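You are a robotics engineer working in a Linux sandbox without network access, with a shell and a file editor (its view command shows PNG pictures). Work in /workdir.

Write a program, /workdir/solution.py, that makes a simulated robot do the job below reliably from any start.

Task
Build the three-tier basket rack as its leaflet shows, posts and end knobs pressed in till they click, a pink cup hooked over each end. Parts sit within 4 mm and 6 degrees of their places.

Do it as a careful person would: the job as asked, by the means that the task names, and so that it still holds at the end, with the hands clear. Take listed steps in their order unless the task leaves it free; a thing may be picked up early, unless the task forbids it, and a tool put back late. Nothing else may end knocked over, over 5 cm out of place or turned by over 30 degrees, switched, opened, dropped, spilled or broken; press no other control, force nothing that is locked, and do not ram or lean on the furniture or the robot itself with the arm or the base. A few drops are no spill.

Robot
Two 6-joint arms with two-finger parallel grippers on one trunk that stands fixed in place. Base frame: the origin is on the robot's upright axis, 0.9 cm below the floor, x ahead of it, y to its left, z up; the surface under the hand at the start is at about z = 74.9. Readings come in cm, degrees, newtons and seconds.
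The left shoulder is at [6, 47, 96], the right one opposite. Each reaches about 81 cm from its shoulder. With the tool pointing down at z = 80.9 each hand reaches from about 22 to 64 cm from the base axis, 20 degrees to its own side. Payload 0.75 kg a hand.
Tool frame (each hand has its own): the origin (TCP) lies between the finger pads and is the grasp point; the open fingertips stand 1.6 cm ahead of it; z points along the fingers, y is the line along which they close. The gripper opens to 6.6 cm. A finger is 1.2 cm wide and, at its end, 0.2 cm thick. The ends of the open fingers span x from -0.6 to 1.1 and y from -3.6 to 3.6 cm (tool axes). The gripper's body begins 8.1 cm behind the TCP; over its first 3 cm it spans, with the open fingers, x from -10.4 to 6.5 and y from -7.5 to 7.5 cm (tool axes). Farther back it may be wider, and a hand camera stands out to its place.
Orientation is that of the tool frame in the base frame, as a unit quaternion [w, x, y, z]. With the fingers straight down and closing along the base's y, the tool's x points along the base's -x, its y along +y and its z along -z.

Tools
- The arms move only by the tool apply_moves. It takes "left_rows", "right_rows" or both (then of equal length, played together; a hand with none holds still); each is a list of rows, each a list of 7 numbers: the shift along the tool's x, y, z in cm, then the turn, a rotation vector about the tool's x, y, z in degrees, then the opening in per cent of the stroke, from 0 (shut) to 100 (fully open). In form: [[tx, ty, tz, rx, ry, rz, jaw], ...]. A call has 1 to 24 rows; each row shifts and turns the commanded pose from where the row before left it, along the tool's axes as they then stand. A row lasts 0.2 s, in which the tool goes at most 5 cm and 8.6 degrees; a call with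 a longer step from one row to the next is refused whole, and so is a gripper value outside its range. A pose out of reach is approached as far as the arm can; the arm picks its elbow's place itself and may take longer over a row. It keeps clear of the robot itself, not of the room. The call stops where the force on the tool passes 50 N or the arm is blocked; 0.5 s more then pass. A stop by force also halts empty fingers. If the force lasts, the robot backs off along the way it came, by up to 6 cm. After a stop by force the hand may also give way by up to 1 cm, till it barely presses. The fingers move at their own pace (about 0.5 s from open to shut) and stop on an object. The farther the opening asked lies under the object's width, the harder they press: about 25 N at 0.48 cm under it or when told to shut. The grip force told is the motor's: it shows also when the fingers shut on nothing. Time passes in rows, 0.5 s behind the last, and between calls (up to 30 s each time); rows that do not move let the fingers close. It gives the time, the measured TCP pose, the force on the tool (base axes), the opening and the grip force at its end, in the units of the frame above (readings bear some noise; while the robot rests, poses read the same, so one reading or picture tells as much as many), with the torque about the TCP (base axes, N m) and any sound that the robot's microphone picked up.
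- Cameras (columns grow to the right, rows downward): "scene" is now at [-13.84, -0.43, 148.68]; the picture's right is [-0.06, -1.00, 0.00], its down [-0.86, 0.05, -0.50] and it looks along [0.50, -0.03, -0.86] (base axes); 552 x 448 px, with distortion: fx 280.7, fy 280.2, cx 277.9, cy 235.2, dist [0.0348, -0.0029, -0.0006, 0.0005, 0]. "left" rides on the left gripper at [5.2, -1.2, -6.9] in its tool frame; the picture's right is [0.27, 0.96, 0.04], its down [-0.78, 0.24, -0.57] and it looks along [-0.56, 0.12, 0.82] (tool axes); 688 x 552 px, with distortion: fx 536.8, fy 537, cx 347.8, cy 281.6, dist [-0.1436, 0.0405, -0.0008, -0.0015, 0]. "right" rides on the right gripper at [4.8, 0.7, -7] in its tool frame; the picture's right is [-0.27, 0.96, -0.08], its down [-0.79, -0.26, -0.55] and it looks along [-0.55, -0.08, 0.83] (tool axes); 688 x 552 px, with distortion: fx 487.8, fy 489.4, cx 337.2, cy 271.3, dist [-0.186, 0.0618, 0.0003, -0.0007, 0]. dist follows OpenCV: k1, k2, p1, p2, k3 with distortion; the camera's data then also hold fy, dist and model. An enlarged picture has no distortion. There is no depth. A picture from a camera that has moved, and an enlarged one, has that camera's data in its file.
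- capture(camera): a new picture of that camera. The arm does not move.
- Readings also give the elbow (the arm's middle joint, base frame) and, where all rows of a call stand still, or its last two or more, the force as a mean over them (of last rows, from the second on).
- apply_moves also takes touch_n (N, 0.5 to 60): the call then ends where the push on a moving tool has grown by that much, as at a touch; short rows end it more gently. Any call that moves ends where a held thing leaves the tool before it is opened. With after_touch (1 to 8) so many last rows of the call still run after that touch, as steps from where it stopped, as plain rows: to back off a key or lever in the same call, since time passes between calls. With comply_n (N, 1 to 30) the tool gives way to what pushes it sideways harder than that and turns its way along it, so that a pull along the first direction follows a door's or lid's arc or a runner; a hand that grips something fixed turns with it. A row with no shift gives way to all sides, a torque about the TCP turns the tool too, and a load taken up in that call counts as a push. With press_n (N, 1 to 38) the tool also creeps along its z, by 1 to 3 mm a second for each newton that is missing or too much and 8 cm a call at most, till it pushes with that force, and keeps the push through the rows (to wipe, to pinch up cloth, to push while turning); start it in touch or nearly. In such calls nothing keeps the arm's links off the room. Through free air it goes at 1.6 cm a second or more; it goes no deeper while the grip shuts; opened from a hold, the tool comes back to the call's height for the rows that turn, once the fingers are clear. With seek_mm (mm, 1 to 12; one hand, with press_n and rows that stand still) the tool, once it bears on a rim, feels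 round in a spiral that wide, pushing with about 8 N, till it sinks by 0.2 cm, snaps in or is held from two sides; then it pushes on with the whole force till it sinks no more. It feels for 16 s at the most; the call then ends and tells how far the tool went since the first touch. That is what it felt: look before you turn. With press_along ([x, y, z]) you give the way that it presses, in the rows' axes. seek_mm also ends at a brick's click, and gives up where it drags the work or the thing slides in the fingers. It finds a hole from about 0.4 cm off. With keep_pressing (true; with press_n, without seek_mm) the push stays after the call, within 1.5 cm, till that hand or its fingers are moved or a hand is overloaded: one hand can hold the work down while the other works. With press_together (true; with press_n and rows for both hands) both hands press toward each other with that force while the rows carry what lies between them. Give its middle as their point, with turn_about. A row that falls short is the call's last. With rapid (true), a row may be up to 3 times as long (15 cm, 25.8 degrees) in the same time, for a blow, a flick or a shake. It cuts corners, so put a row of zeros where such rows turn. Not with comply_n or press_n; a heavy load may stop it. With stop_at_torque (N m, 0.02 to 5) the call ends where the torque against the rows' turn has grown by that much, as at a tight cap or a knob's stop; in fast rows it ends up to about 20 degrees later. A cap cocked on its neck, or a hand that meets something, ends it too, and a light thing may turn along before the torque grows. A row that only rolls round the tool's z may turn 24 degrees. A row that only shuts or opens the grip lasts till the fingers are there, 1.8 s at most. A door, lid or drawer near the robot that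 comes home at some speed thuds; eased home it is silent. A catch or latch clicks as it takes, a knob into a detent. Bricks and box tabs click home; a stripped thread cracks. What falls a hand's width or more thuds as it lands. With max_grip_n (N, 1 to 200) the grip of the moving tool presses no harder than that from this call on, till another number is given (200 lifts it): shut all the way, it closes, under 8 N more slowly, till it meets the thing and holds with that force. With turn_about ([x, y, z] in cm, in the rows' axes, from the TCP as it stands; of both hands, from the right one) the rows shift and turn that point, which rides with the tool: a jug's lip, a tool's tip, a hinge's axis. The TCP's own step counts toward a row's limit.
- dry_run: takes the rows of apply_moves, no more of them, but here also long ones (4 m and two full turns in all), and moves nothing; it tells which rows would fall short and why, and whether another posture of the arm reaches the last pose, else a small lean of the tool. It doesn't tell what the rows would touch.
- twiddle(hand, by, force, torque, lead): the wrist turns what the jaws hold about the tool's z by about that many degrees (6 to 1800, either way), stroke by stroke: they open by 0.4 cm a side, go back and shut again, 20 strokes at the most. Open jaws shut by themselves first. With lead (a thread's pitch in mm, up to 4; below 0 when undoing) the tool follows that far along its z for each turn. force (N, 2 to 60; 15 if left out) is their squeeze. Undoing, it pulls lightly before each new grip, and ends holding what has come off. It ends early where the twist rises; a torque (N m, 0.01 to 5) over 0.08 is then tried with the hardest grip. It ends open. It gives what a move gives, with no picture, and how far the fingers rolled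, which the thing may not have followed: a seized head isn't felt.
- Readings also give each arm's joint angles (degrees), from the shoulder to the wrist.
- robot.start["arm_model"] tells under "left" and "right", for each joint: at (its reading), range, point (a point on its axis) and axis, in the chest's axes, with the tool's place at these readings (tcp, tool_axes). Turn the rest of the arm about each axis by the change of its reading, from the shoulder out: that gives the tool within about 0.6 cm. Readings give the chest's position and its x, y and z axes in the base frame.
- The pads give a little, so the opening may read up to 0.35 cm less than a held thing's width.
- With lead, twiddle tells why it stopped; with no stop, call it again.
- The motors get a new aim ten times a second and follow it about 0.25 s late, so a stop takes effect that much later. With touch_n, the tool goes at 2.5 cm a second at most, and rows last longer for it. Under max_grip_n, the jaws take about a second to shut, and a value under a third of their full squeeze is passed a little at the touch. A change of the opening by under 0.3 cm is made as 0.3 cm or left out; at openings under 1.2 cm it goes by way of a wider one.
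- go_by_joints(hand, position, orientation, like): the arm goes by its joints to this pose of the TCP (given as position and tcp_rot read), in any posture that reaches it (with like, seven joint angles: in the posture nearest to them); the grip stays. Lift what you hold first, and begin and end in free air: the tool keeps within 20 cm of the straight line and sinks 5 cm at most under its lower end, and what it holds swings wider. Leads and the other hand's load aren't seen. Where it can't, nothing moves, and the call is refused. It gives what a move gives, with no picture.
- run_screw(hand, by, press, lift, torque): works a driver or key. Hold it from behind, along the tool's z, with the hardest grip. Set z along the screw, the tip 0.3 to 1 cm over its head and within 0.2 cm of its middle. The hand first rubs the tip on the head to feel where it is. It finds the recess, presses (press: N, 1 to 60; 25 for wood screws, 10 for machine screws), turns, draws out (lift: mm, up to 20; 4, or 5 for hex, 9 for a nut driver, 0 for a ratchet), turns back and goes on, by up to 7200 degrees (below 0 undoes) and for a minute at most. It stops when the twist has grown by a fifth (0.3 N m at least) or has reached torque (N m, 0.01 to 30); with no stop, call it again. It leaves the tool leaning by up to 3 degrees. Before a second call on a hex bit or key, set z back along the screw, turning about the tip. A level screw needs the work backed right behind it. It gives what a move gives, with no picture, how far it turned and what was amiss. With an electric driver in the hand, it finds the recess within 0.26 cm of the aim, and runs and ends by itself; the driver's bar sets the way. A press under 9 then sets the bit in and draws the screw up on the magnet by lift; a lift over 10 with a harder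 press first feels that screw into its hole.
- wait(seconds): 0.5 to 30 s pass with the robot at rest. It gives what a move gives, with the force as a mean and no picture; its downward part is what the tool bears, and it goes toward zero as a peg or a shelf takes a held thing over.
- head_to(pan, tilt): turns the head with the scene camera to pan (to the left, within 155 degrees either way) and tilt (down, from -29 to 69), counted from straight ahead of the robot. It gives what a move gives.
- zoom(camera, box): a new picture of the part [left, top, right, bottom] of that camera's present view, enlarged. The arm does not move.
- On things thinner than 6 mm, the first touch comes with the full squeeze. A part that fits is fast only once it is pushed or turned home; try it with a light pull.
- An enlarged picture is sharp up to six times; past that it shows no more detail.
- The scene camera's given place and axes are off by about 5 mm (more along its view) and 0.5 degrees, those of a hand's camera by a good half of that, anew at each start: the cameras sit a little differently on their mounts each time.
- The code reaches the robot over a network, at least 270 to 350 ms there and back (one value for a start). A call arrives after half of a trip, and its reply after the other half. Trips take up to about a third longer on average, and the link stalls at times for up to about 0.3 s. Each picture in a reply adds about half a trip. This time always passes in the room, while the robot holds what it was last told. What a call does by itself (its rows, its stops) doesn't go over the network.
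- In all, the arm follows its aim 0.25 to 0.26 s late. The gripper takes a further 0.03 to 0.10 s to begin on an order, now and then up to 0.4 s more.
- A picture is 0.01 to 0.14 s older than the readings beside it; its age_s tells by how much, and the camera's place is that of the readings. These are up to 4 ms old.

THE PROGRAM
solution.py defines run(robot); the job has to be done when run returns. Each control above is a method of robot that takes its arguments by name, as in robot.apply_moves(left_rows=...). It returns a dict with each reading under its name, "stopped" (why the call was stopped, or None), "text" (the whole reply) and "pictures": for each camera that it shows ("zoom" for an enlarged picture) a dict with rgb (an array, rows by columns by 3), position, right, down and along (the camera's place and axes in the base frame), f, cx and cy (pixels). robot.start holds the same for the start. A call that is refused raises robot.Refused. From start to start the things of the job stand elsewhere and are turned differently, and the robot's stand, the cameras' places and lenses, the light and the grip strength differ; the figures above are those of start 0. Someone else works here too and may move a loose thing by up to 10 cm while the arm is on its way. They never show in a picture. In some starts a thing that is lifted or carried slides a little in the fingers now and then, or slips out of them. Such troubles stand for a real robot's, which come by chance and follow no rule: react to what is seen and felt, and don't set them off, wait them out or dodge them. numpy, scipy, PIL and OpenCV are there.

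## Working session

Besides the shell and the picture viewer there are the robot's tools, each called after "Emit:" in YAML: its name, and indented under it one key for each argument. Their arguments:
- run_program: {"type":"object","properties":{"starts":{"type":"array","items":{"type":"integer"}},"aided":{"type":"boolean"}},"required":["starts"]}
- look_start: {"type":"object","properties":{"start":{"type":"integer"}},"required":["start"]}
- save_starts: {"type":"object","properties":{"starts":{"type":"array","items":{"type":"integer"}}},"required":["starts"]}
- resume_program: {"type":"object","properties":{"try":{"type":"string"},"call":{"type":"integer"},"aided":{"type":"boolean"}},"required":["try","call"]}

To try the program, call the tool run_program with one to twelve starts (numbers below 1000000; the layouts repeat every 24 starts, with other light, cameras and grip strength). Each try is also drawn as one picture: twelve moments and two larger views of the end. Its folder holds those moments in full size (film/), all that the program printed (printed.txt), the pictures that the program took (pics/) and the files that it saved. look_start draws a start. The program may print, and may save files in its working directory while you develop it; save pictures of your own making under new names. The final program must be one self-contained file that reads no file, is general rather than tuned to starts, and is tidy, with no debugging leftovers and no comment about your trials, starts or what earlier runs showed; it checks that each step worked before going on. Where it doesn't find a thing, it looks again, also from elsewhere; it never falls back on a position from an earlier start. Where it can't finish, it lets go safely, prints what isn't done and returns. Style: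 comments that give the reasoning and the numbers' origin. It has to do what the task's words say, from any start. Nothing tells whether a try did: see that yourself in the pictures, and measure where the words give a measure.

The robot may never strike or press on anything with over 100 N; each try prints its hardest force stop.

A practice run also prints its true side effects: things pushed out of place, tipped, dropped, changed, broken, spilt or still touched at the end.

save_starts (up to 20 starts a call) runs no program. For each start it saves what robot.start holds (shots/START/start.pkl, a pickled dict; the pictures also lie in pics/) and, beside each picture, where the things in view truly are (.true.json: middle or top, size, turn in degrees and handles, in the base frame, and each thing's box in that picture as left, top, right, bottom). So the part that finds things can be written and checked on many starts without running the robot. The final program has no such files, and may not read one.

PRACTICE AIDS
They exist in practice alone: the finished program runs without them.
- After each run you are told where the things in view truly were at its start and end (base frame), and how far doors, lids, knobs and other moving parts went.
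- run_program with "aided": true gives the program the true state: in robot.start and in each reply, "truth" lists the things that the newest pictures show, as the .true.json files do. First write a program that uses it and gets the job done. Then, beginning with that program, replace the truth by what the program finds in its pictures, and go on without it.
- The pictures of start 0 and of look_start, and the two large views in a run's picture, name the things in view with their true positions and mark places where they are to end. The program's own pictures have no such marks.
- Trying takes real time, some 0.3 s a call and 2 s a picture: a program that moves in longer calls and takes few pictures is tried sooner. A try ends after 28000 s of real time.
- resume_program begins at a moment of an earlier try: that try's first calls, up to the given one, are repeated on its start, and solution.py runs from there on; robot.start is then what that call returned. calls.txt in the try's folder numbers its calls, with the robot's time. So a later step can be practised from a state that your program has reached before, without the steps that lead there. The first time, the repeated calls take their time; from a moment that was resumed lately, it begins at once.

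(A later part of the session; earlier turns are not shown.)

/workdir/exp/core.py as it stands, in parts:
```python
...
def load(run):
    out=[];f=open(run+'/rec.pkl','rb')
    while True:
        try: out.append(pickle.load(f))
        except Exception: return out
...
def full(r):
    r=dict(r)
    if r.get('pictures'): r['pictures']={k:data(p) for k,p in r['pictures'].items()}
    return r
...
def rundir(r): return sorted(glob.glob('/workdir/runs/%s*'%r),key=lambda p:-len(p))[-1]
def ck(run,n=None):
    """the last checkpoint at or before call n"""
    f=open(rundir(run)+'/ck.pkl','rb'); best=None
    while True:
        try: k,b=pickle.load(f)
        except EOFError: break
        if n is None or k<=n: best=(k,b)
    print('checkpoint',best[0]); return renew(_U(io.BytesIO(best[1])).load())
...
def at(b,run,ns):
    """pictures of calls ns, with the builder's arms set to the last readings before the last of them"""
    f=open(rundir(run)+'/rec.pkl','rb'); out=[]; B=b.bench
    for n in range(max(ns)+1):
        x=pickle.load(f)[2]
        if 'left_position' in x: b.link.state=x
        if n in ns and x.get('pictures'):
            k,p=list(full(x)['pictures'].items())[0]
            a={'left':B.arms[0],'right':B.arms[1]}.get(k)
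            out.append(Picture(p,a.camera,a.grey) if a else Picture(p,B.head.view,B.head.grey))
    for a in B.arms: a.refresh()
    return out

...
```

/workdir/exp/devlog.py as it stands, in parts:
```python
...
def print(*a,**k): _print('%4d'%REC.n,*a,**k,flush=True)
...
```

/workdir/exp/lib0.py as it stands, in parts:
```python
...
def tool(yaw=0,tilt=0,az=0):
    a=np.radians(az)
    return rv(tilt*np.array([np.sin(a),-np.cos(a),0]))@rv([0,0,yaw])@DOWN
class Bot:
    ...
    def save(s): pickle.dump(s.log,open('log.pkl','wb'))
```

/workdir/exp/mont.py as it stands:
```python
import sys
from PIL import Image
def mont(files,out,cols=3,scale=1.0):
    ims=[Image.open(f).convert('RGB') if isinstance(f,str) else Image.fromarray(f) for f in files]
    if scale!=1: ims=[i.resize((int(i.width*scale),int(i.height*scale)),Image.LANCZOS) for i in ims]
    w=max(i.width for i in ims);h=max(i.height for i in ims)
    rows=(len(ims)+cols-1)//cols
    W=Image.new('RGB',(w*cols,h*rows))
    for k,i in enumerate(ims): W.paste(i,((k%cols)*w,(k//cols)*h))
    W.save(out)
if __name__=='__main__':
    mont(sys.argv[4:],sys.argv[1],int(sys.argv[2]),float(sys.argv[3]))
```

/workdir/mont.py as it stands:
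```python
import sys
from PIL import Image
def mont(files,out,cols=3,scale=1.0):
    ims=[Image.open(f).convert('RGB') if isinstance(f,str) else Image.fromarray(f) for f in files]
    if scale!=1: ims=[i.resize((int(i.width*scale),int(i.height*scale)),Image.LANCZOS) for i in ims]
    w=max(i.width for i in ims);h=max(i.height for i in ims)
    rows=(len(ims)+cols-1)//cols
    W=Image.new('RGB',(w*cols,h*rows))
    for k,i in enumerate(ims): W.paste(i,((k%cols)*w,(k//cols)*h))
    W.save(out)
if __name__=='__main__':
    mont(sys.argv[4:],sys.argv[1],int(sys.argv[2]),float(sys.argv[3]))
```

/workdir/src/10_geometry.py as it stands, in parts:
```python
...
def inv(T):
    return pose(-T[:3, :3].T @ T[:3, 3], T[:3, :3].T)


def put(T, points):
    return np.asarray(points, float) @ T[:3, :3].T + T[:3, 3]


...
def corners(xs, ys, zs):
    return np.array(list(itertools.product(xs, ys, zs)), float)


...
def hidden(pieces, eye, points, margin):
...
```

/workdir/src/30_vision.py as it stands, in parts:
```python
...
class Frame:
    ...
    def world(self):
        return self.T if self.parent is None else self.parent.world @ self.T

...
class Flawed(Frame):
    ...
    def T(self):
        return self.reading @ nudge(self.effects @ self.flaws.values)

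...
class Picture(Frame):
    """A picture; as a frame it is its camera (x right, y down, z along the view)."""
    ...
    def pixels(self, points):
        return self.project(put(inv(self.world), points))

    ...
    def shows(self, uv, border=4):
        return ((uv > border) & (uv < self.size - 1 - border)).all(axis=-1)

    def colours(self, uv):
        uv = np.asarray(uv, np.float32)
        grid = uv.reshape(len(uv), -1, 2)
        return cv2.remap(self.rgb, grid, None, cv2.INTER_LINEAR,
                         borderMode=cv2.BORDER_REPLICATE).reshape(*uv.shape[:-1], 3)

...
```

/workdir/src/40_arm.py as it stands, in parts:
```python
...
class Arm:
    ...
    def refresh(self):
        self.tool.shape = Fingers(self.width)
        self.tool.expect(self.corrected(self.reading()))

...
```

View /tmp/m.png

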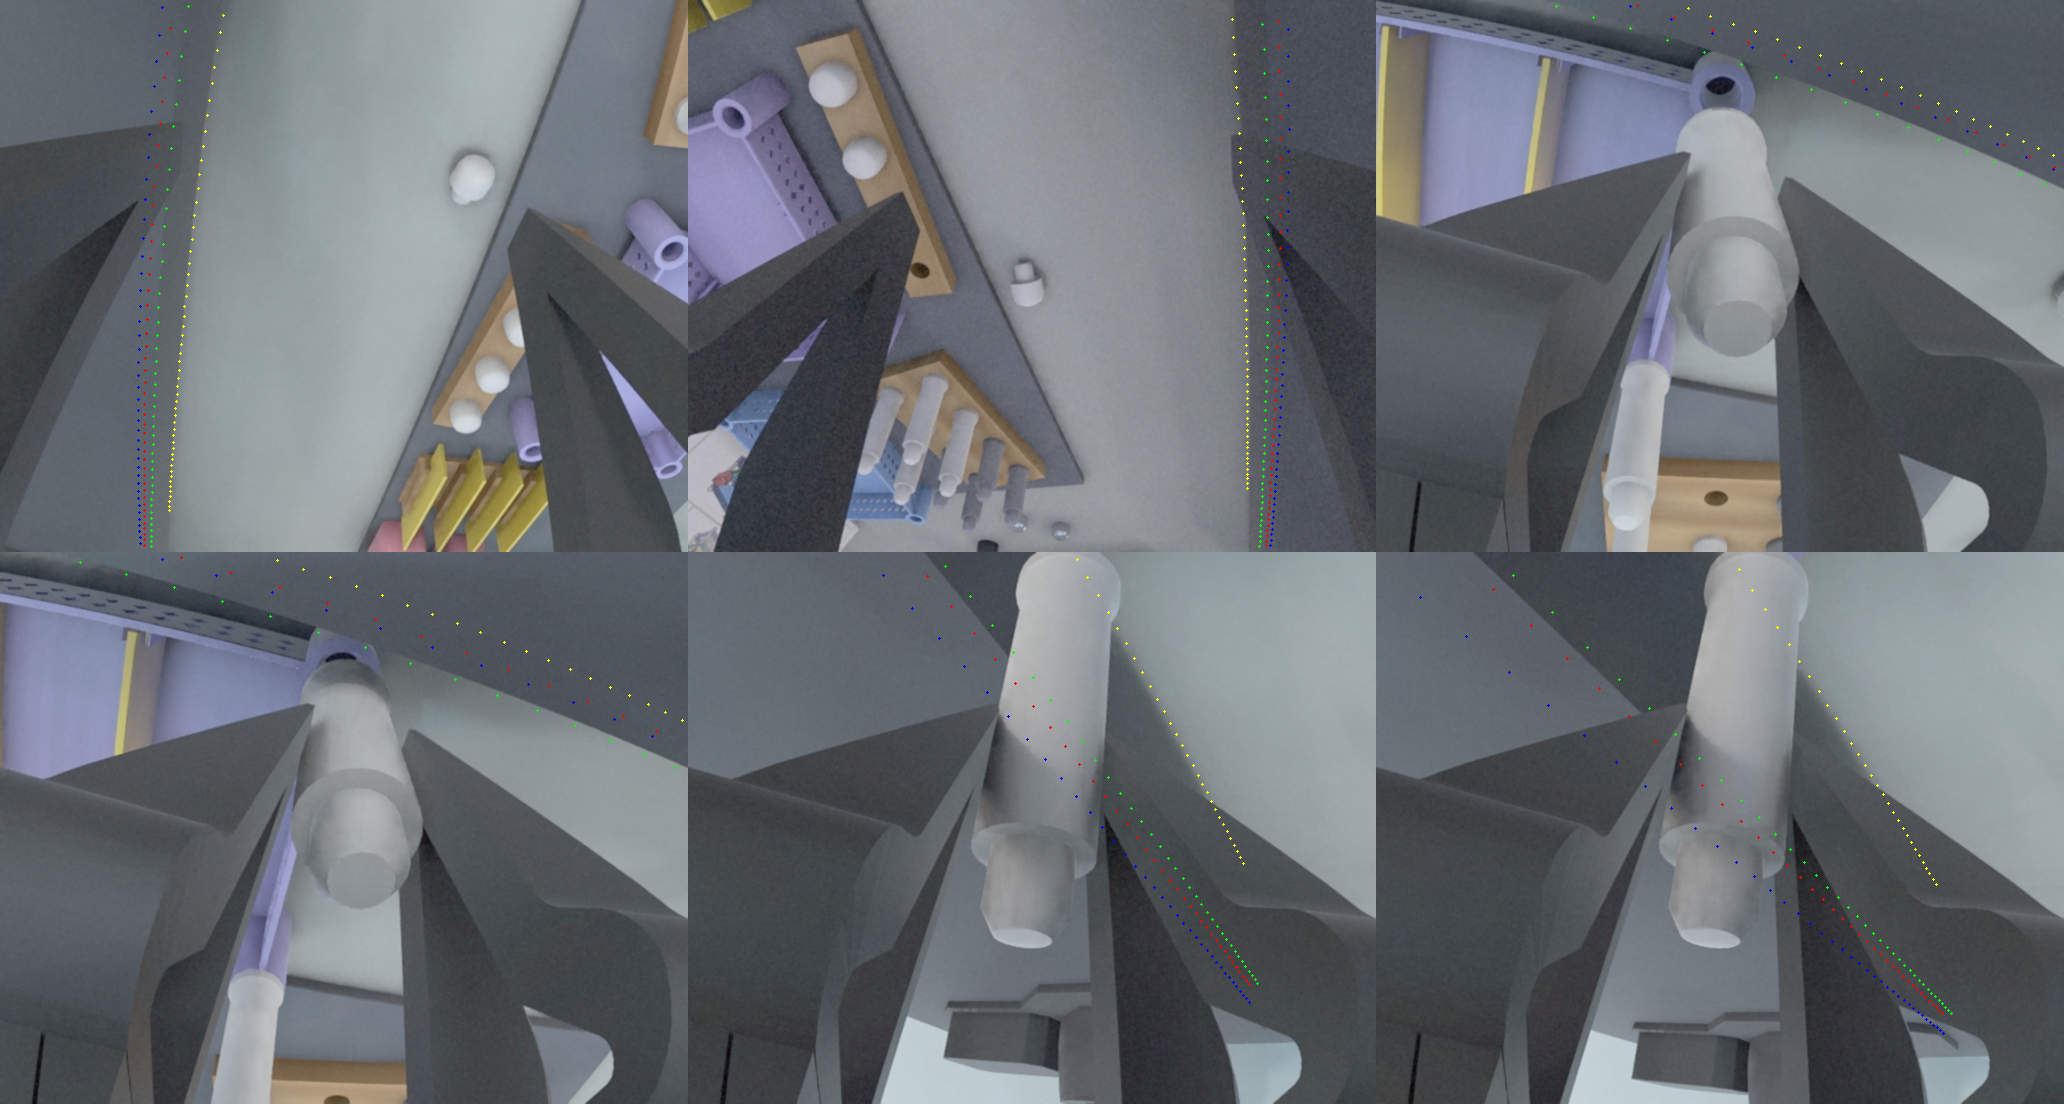

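```bash
cd /workdir && grep -n "class Verge" -A14 src/20_shapes.py; grep -n "PLATFORM" src/*.py | cut -c1-150; cat > /tmp/t.py <<'E'
import sys; sys.path[:0]=['/workdir','/workdir/exp']
from core import *
for s in (14,15,16,17,21,22,23,26,28,31,35,44):
    run='020_start%d'%s
    f=open(rundir(run)+'/ck.pkl','rb'); k,_=pickle.load(f)
    import io,contextlib
    with contextlib.redirect_stdout(io.StringIO()): b=ck(run,k)
    B=b.bench; P=B.head.view
    xs=np.arange(15,21,.05); out=[]
    for y in (-20,0,20):
        c=P.colours(P.pixels(corners(xs,np.arange(y-5,y+5.),[83.5]))).mean(1).reshape(len(xs),-1).mean(1)
        out.append(xs[np.argmax(c>(c[:10].mean()+c[-10:].mean())/2)])
    print(s,np.array(out),'table edge',B.table_edge[0,3].round(2),'head',P.T[:3,3], 'table',round(B.table,2))
E
python3 /tmp/t.py
```

```text
267:class Verge(Shape):
268-    """A straight edge along y, where the bright table (on its -x side) ends."""
269-
270-    tint = np.float32([0.45, 0.45, 0.45])
271-
272-    def __init__(self, length):
273-        super().__init__("verge", 1.0, [corners((-1, 1), (-length / 2, length / 2), (-0.1, 0))], [])
274-        self.border([(0, -length / 2, 0), (0, length / 2, 0)], length / 150)
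275-
276-
src/50_bench.py:9:PLATFORM = Convex(corners((-20, 17.4), (-70, 70), (60, 83.3)))
src/50_bench.py:210:            brink = self.head.view.pixels(PLATFORM.points.max(0) * [1, 0, 1])
src/50_bench.py:224:        self.fences += [PLATFORM] + [self.mat] * (self.mat is not None)
src/50_bench.py:231:            deck = np.c_[PLATFORM.points[:, :2], np.maximum(PLATFORM.points[:, 2], self.table + 5)]
src/50_bench.py:480:            room = min(room, (PLATFORM.distance(balls[:, :3]) - balls[:, 3]).min() - 0.7)
src/70_building.py:123:        before = max(2, PLATFORM.points[:, 0].max() + 3.5 - bench.table_edge[0, 3])Traceback (most recent call last):
  File "/tmp/t.py", line 11, in <module>
    c=P.colours(P.pixels(corners(xs,np.arange(y-5,y+5.),[83.5]))).mean(1).reshape(len(xs),-1).mean(1)
      ~~~~~~~~~^^^^^^^^^^^^^^^^^^^^^^^^^^^^^^^^^^^^^^^^^^^^^^^^^^
  File "SRC", line 614, in colours
cv2.error: OpenCV(4.12.0) /io/opencv/modules/imgproc/src/imgwarp.cpp:694: error: (-215:Assertion failed) !ssize.empty() in function 'remapBilinear'
```

```bash
cd /workdir && cat > /tmp/t.py <<'E'
import sys; sys.path[:0]=['/workdir','/workdir/exp']
from core import *
def first(run,name):
    f=open(rundir(run)+'/rec.pkl','rb')
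    while True:
        x=pickle.load(f)
        if x[0]==name and x[1].get('camera')=='scene': return list(full(x[2])['pictures'].values())[0]
for s in (14,15,16,17,21,22,23,26,28,31,35,44):
    run='020_start%d'%s
    f=open(rundir(run)+'/ck.pkl','rb'); k,_=pickle.load(f)
    import io,contextlib
    with contextlib.redirect_stdout(io.StringIO()): b=ck(run,k)
    B=b.bench; P=Picture(first(run,'capture'),B.head.view)
    xs=np.arange(15,21,.05); out=[]
    for y in (-20,0,20):
        c=P.colours(P.pixels(corners(xs,np.arange(y-5,y+5.),[83.5]))).mean(1).reshape(len(xs),-1).mean(1)
        out.append(xs[np.argmax(c>(c[:10].mean()+c[-10:].mean())/2)])
    print(s,np.array(out),'table edge',B.table_edge[0,3].round(2),'head',P.world[:3,3], 'table',round(B.table,2))
E
python3 /tmp/t.py
```

```text
14 [17.35 17.4  17.45] table edge 16.72 head [-13.15   0.36 149.73] table 73.99
15 [17.95 17.85 17.9 ] table edge 17.09 head [-13.37  -0.27 149.42] table 75.01
16 [17.5  17.55 17.6 ] table edge 16.51 head [-13.28   0.5  149.64] table 73.0
17 [18.05 18.05 18.05] table edge 17.29 head [-12.74  -0.29 149.3 ] table 73.63
21 [18.05 18.1  18.1 ] table edge 17.3 head [-13.19   0.33 149.65] table 73.85
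22 [18.15 17.95 17.75] table edge 16.87 head [-13.64  -0.6  149.31] table 74.1
23 [18.1 18.2 18.2] table edge 17.4 head [-12.51   0.21 149.56] table 73.75
26 [17.6  17.6  17.45] table edge 18.81 head [-13.29  -0.5  150.03] table 73.16
28 [17.05 17.   16.95] table edge 17.09 head [-13.77  -0.18 149.45] table 73.83
31 [17.65 17.55 17.4 ] table edge 16.89 head [-12.62  -0.22 149.42] table 74.15
35 [18.65 18.6  18.6 ] table edge 18.05 head [-12.52  -0.04 149.45] table 74.47
44 [17.8 17.7 17.7] table edge 17.37 head [-12.23  -0.65 149.15] table 74.39
```

```bash
cd /workdir && cat > /tmp/t.py <<'E'
import sys; sys.path[:0]=['/workdir','/workdir/exp']
from core import *
import io,contextlib
from multiprocessing import Pool
xs=np.arange(14,21,.05); zs=np.arange(71,88,.1); ys=np.arange(-40,40,.7)
def one(s):
    run='020_start%d'%s
    with contextlib.redirect_stdout(io.StringIO()): b=ck(run,300)
    B=b.bench
    f=open(rundir(run)+'/rec.pkl','rb'); acc=np.zeros((len(xs),len(zs))); n=0; sc=None
    G=np.array(np.meshgrid(xs,ys,zs,indexing='ij')).transpose(1,2,3,0)
    while True:
        try: x=pickle.load(f)[2]
        except Exception: break
        if 'left_position' in x: b.link.state=x
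        if x.get('pictures') and len(x['pictures'])==1:
            k=list(x['pictures'])[0]
            if k=='zoom': continue
            p=full(x)['pictures'][k]
            a={'left':B.arms[0],'right':B.arms[1]}.get(k)
            if a: a.refresh()
            P=Picture(p,a.camera if a else B.head.view)
            W=corners([17.6],ys,[83.5]); uv=P.pixels(W)
            vis=P.shows(uv)&(put(inv(P.world),W)[:,2]>4)
            if a: vis&=~hidden(a.tool.pieces,P.world[:3,3],W,.3)
            if vis.sum()<8: continue
            g=G[:,vis]; uv=P.pixels(g.reshape(-1,3)).reshape(len(xs),-1,2)
            c=np.log(P.colours(uv).mean(-1)+3).reshape(len(xs),vis.sum(),len(zs)); ok=P.shows(uv).reshape(c.shape)
            d=abs(np.median(np.gradient(c,axis=0)*ok,axis=1)); d=np.clip(d/.02,0,1)*(d>=ndimage.maximum_filter(d,(7,1))*.8)
            if a: acc+=d; n+=1
            else: sc=d
    im=np.dstack([acc/acc.max()]*3)**.6; im[...,0]=np.maximum(im[...,0],sc)
    im=cv2.resize((im.transpose(1,0,2)[::-1]*255).astype(np.uint8),None,fx=2,fy=4,interpolation=0)
    for x in range(15,21): cv2.putText(im,str(x),(int((x-14)*40)-10,12),0,.4,(0,255,0)); im[::6,int((x-14)*40)]=(0,160,0)
    for z in range(72,88): cv2.putText(im,str(z),(0,int((88-z)*40)),0,.4,(0,255,0)); im[int((88-z)*40)-2,::6]=(0,160,0)
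    cv2.putText(im,'%d n=%d'%(s,n),(100,660),0,.6,(255,255,0))
    return im
from PIL import Image
with Pool(5) as p: Image.fromarray(np.hstack(p.map(one,(15,16,23,28,35)))).save('/tmp/m.png')
E
time python3 /tmp/t.py
```

```text
real	0m28.621s
user	0m52.695s
sys	0m3.285s
```

View /tmp/m.png

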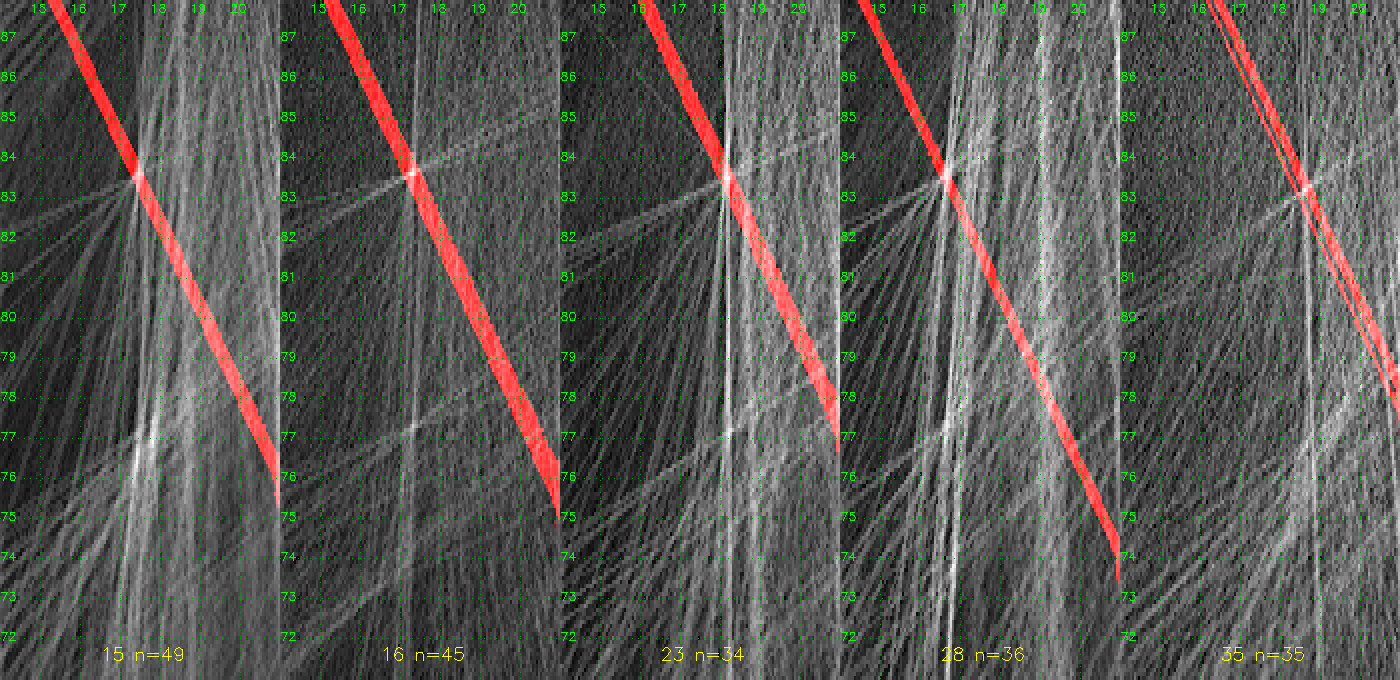

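```bash
cd /workdir
cat src/40_arm.py
```

```text
# ----------------------------------------------------------------------------
# The robot: its link and its arms.
# ----------------------------------------------------------------------------

STROKE = 6.6
# Lengths and limits (less a margin) of the arm that robot.start["arm_model"] describes.
# Its upper arm is cranked, so the elbow is straight at a reading of CRANK.
UPPER_ARM, FOREARM, HAND, CRANK = 30.59, 30.0, 20.0, 11.31
JOINT_LOW = np.array([-120, -70, 0, -100, 14, -168])
JOINT_HIGH = np.array([120, 66, 160, 100, 120, 168])
# Farther from the shoulder the wrist has so little lever on the elbow that the
# elbow's friction alone reads as a force near the robot's stop at 50 N.
WRIST_REACH = 58.3
DOWN = np.diag([-1.0, 1.0, -1.0])
# What may be off in an arm, and by how much (degrees or cm): each joint's zero, the
# shoulder's place, the two long links, the lean of the base, and the tool's own pose.
FLAW_SPREAD = np.array([1, 0.6, 0.6, 2.5, 1.5, 2] + [0.4] * 3 + [0.1] * 2 + [0.3] * 2 + [0.2] * 3 + [0.5] * 3)
# What those flaws leave unexplained of the tool's pose.
PLAY = np.array([0.04, 0.04, 0.04, 0.12, 0.12, 0.12])
# How far each joint trails its aim by friction (degrees, at 50 cm of reach) and how stiff
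# it is (N m per radian), as its readings show when it goes to and fro and when it presses.
FRICTION = np.array([0.12, 1.05, 0.4, 0.15, 0.2, 0.2])
STIFFNESS = np.array([43, 230, 200, 12, 32, 12])


class Setback(Exception):
    """A step did not work; it may when it is begun anew."""


class Link:
    """The robot, with its latest readings and, by ear, the number of push fits that are home."""

    def __init__(self, robot):
        self.robot, self.state = robot, robot.start
        self.clicks = 0

    def call(self, name, **arguments):
        try:
            reply = getattr(self.robot, name)(**arguments)
        except self.robot.Refused as refusal:
            raise Setback(f"{name} was refused: {refusal}") from None
        if "left_position" in reply:
            self.state = reply
        heard = str(reply.get("heard"))
        self.clicks += heard.count("snap") + heard.count("click") - heard.count("pop")
        return reply


class Arm:
    """One arm. Poses are true ones in the world unless they are called readings or aims."""

    def __init__(self, link, side):
        self.link, self.side = link, side
        start = link.robot.start
        self.sign = 1 if side == "left" else -1
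        self.shoulder = np.array(start["arm_model"][side]["point"][1]) + start["chest position"]
        self.aim, self.opening = self.reading(), STROKE
        self.slack, self.astray = np.zeros(6), True
        self.grey = None
        self.flaws = Flaws(FLAW_SPREAD)
        self.tool = Thing(Fingers(self.width), self.aim)
        self.camera = Picture(start["pictures"][side])
        self.camera.parent = self.tool
        # The task gives the hand cameras' error as some 3 mm and 0.3 degrees.
        self.camera.expect(inv(self.aim) @ self.camera.T, [0.2, 0.2, 0.3, 0.25, 0.25, 0.3])
        lens = put(self.camera.T, -1.2 * Z)
        self.body = Thing(Shape("hand", 1.0, [
            corners((-3.4, 3.4), (-7.5, 7.5), (-11.1, -8.1)), corners((-11.2, -3), (-2.4, 2.4), (-14.5, -9.5)),
            corners((-3.3, 3.3), (-3.3, 3.3), (-23, -11)), put(self.camera.T, corners((-1, 1), (-1, 1), (-2.2, -0.2)))
        ], []), pose(), parent=self.tool)
        self.body_balls = np.array([[x, y, -9.6, 1.8] for x in (-1.7, 1.7) for y in (-6, -3, 0, 3, 6)]
                                   + [[0, 0, z, 3.4] for z in (-13.5, -17, -20)]
                                   + [[-8.4, 0, -11.9, 3.3], [*lens, 1.7]])
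        self.forearm = Shape("forearm", 1.0, [lathe([(3.5, 0), (3.5, FOREARM)])], [])
        self.finger_cloud = Fingers(1.0).cloud
        self.home = pose([28, 44 * self.sign, 113], DOWN)
        self.held = None
        self.refresh()

    # --- readings

    def reading(self):
        w, x, y, z = self.link.state[self.side + "_tcp_rot"]
        return pose(self.link.state[self.side + "_position"], Rotation.from_quat([x, y, z, w]).as_matrix())

    @property
    def width(self):
        return self.link.state[self.side + "_width"]

    @property
    def force(self):
        return np.array(self.link.state[self.side + "_wrist_force"])

    @property
    def lead(self):
        """How far the aim lies above the tool; it shrinks when the tool meets something below."""
        return self.aim[2, 3] - self.reading()[2, 3]

    @property
    def at_home(self):
        return norm((self.aim - self.home)[:3, 3]) < 3

    def refresh(self):
        self.tool.shape = Fingers(self.width)
        self.tool.expect(self.corrected(self.reading()))

    # --- kinematics: waist, shoulder, elbow, forearm roll, wrist pitch, wrist roll

    def stretch(self, T):
        return norm(T[:3, 3] - HAND * T[:3, 2] - self.shoulder)

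    def joints(self, T):
        wrist = T[:3, 3] - HAND * T[:3, 2] - self.shoulder
        bend = np.arccos(np.clip((wrist @ wrist - UPPER_ARM ** 2 - FOREARM ** 2) / (2 * UPPER_ARM * FOREARM), -1, 1))
        lean = (np.arctan2(norm(wrist[:2]), wrist[2])
                - np.arctan2(FOREARM * np.sin(bend), UPPER_ARM + FOREARM * np.cos(bend)))
        M = (turn(Z * heading(wrist)) @ turn(Y * np.degrees(lean + bend))).T @ T[:3, :3]
        hand = np.degrees([np.arctan2(M[1, 2], M[0, 2]), np.arccos(np.clip(M[2, 2], -1, 1)),
                           np.arctan2(M[2, 1], -M[2, 0])])
        return np.r_[heading(wrist), np.degrees(lean) - CRANK, np.degrees(bend) + CRANK, hand]

    def links(self, q):
        """The tool's pose at joint angles q, and a point and the axis of each joint."""
        waist = turn(Z * q[0])
        forearm = waist @ turn(Y * (q[1] + q[2]))
        rolled = forearm @ turn(Z * q[3])
        R = rolled @ turn(Y * q[4]) @ turn(Z * q[5])
        elbow = self.shoulder + UPPER_ARM * (waist @ turn(Y * (q[1] + CRANK)))[:, 2]
        wrist = elbow + FOREARM * forearm[:, 2]
        points = np.array([self.shoulder, self.shoulder, elbow, wrist, wrist, wrist])
        axes = np.array([Z, waist[:, 1], waist[:, 1], forearm[:, 2], rolled[:, 1], R[:, 2]])
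        return pose(wrist + HAND * R[:, 2], R), points, axes

    def flaw_effects(self, reading):
        """How each flaw of the arm (see FLAW_SPREAD) moves the tool off its reading, in the tool's axes."""
        q = self.joints(reading)
        T, points, axes = self.links(q)
        p, R = T[:3, 3], T[:3, :3]
        joint = np.c_[np.radians(np.cross(axes, p - points)), axes]
        shifts = np.vstack([np.eye(3), unit(np.diff(points[1:4], axis=0))])
        world = np.vstack([joint, np.c_[shifts, np.zeros((5, 3))],
                           np.c_[np.radians(np.cross([X, Y], p - self.shoulder)), [X, Y]]])
        return np.c_[np.c_[world[:, :3] @ R, world[:, 3:] @ R].T, np.eye(6)]

    def corrected(self, reading):
        return reading @ nudge(self.flaw_effects(reading) @ self.flaws.values)

    def reading_for(self, T):
        reading = T
        for _ in range(3):
            reading = T @ inv(nudge(self.flaw_effects(reading) @ self.flaws.values))
        return reading

    def strain(self, T):
        """0 for a pose that the arm takes with ease, up to about 1 at its limits, infinite beyond."""
        if self.stretch(T) > WRIST_REACH + 2 or T[2, 2] > 0.2:
            return np.inf
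        reading = T @ inv(nudge(self.flaw_effects(T) @ self.flaws.values))
        q = self.joints(reading)
        room = min((q - JOINT_LOW).min() / 15, (JOINT_HIGH - q).min() / 15, (WRIST_REACH - self.stretch(reading)) / 4)
        return np.inf if room < 0 else max(0.0, 1 - room) ** 2

    def balls(self, T, width):
        """Balls (x, y, z, radius) that cover the fingers, the hand and the forearm at tool pose T."""
        fingers = self.finger_cloud + np.sign(self.finger_cloud[:, 1:2]) * Y * (width - 1.0) / 2
        elbow, wrist = self.links(self.joints(T))[1][2:4]
        return np.vstack([np.c_[put(T, fingers), np.zeros(len(fingers))],
                          np.c_[put(T, self.body_balls[:, :3]), self.body_balls[:, 3]],
                          np.c_[np.linspace(elbow, wrist, 7), np.full(7, 4.5)]])

    def limbs(self):
        """The fingers, the hand and the forearm, where they are now."""
        elbow, wrist = self.links(self.joints(self.tool.T))[1][2:4]
        return [self.tool, self.body, Thing(self.forearm, pose(elbow, swing(Z, wrist - elbow)))]

    # --- motion

    def friction(self):
        """The shoulder's friction grows with the lever of the arm's weight."""
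        return FRICTION * [1, norm((self.aim[:3, 3] - self.shoulder)[:2]) / 50, 1, 1, 1, 1]

    def trail(self, aims):
        """The poses that the tool takes on its way through the aims, rather too low than too high.

        Joints that lift the arm trail by their friction and sag by as much again.
        """
        q = self.joints(self.reading())
        for aim in aims:
            wanted, reach = self.joints(aim), norm((aim[:3, 3] - self.shoulder)[:2])
            q = np.clip(q, wanted, wanted + [0, 0.5 + reach / 20, 1.2, 0, 0.8, 0])
            yield self.corrected(self.links(q)[0])

    def play(self, aims, opening=None, rest=1):
        """Sends the arm through a list of aims, one row each; rest rows stand still at the end."""
        if opening is not None:
            self.opening = float(np.clip(opening, 0, STROKE))
        aims = list(aims)
        aims += [aims[-1] if aims else self.aim] * rest
        for first in range(0, len(aims), 24):
            part = [self.aim] + aims[first:first + 24]
            rows = [[float(v) for v in gap(a, b)] + [100 * self.opening / STROKE] for a, b in zip(part, part[1:])]
            reply = self.link.call("apply_moves", **{self.side + "_rows": rows})
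            for change in np.diff([self.joints(aim) for aim in part], axis=0):
                self.slack = np.clip(self.slack + change, -self.friction(), self.friction())
            self.aim = self.reading() if reply["stopped"] else part[-1]
            self.astray |= bool(reply["stopped"]) or "out of reach" in reply["text"]
            if "out of reach" in reply["text"]: print('   SHORT', reply["text"].split("arm can:")[1][:130])  # DEV
            self.refresh()
            if reply["stopped"]:
                raise Setback(f"the {self.side} arm was stopped: {reply['stopped']}")

    def resync(self):
        """Makes the robot's commanded pose, which no reading tells, the pose that is read."""
        if self.astray:
            reading = self.reading()
            x, y, z, w = Rotation.from_matrix(reading[:3, :3]).as_quat().tolist()
            with contextlib.suppress(Setback):
                self.link.call("go_by_joints", hand=self.side, position=reading[:3, 3].tolist(),
                               orientation=[w, x, y, z])
                self.aim, self.slack, self.astray = reading, np.zeros(6), False
                self.refresh()

    def steer(self, goal, pace=1.0, push=0.0):
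        """Goes straight to the goal, and adds push newtons to its downward push there.

        The aims keep their present lead over the readings. A joint that has to
        turn the other way first gets its aim across its band of friction, or it
        would start late and the tool would swerve.
        """
        now, wanted = self.reading(), self.reading_for(goal)
        q = self.joints(now)
        change = self.joints(wanted) - q
        lead = self.joints(self.aim) - q
        lead += (self.friction() * np.sign(change) - self.slack) * np.minimum(abs(change) / 0.8, 1)
        _, points, axes = self.links(q)
        lead += np.degrees(np.cross(axes, (now[:3, 3] - points) / 100) @ (-push * Z) / STIFFNESS)
        aims = [self.links(self.joints(T) + lead)[0] for T in between(now, wanted, pace)]
        self.play(between(self.aim, aims[0], 4.0) + aims[1:])

    def sweep(self, readings, pace=4.0):
        """Aims through the readings, straight in the joints."""
        aims = []
        for a, b in zip(readings, readings[1:]):
            qa, qb = self.joints(a), self.joints(b)
            count = 1
            while True:
                leg = [self.links(qa + (qb - qa) * t)[0] for t in np.linspace(0, 1, count + 1)]
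                steps = np.array([gap(c, d) for c, d in zip(leg, leg[1:])])
                excess = max(norm(steps[:, :3], axis=1).max() / pace, norm(steps[:, 3:], axis=1).max() / 8)
                if excess <= 1:
                    break
                count = int(count * excess) + 1
            aims += leg[1:]
        return aims

    def picture(self):
        """A picture from the hand's camera, which hangs on the tool's frame as it is now."""
        return Picture(self.link.call("capture", camera=self.side)["pictures"][self.side], self.camera, self.grey)
```

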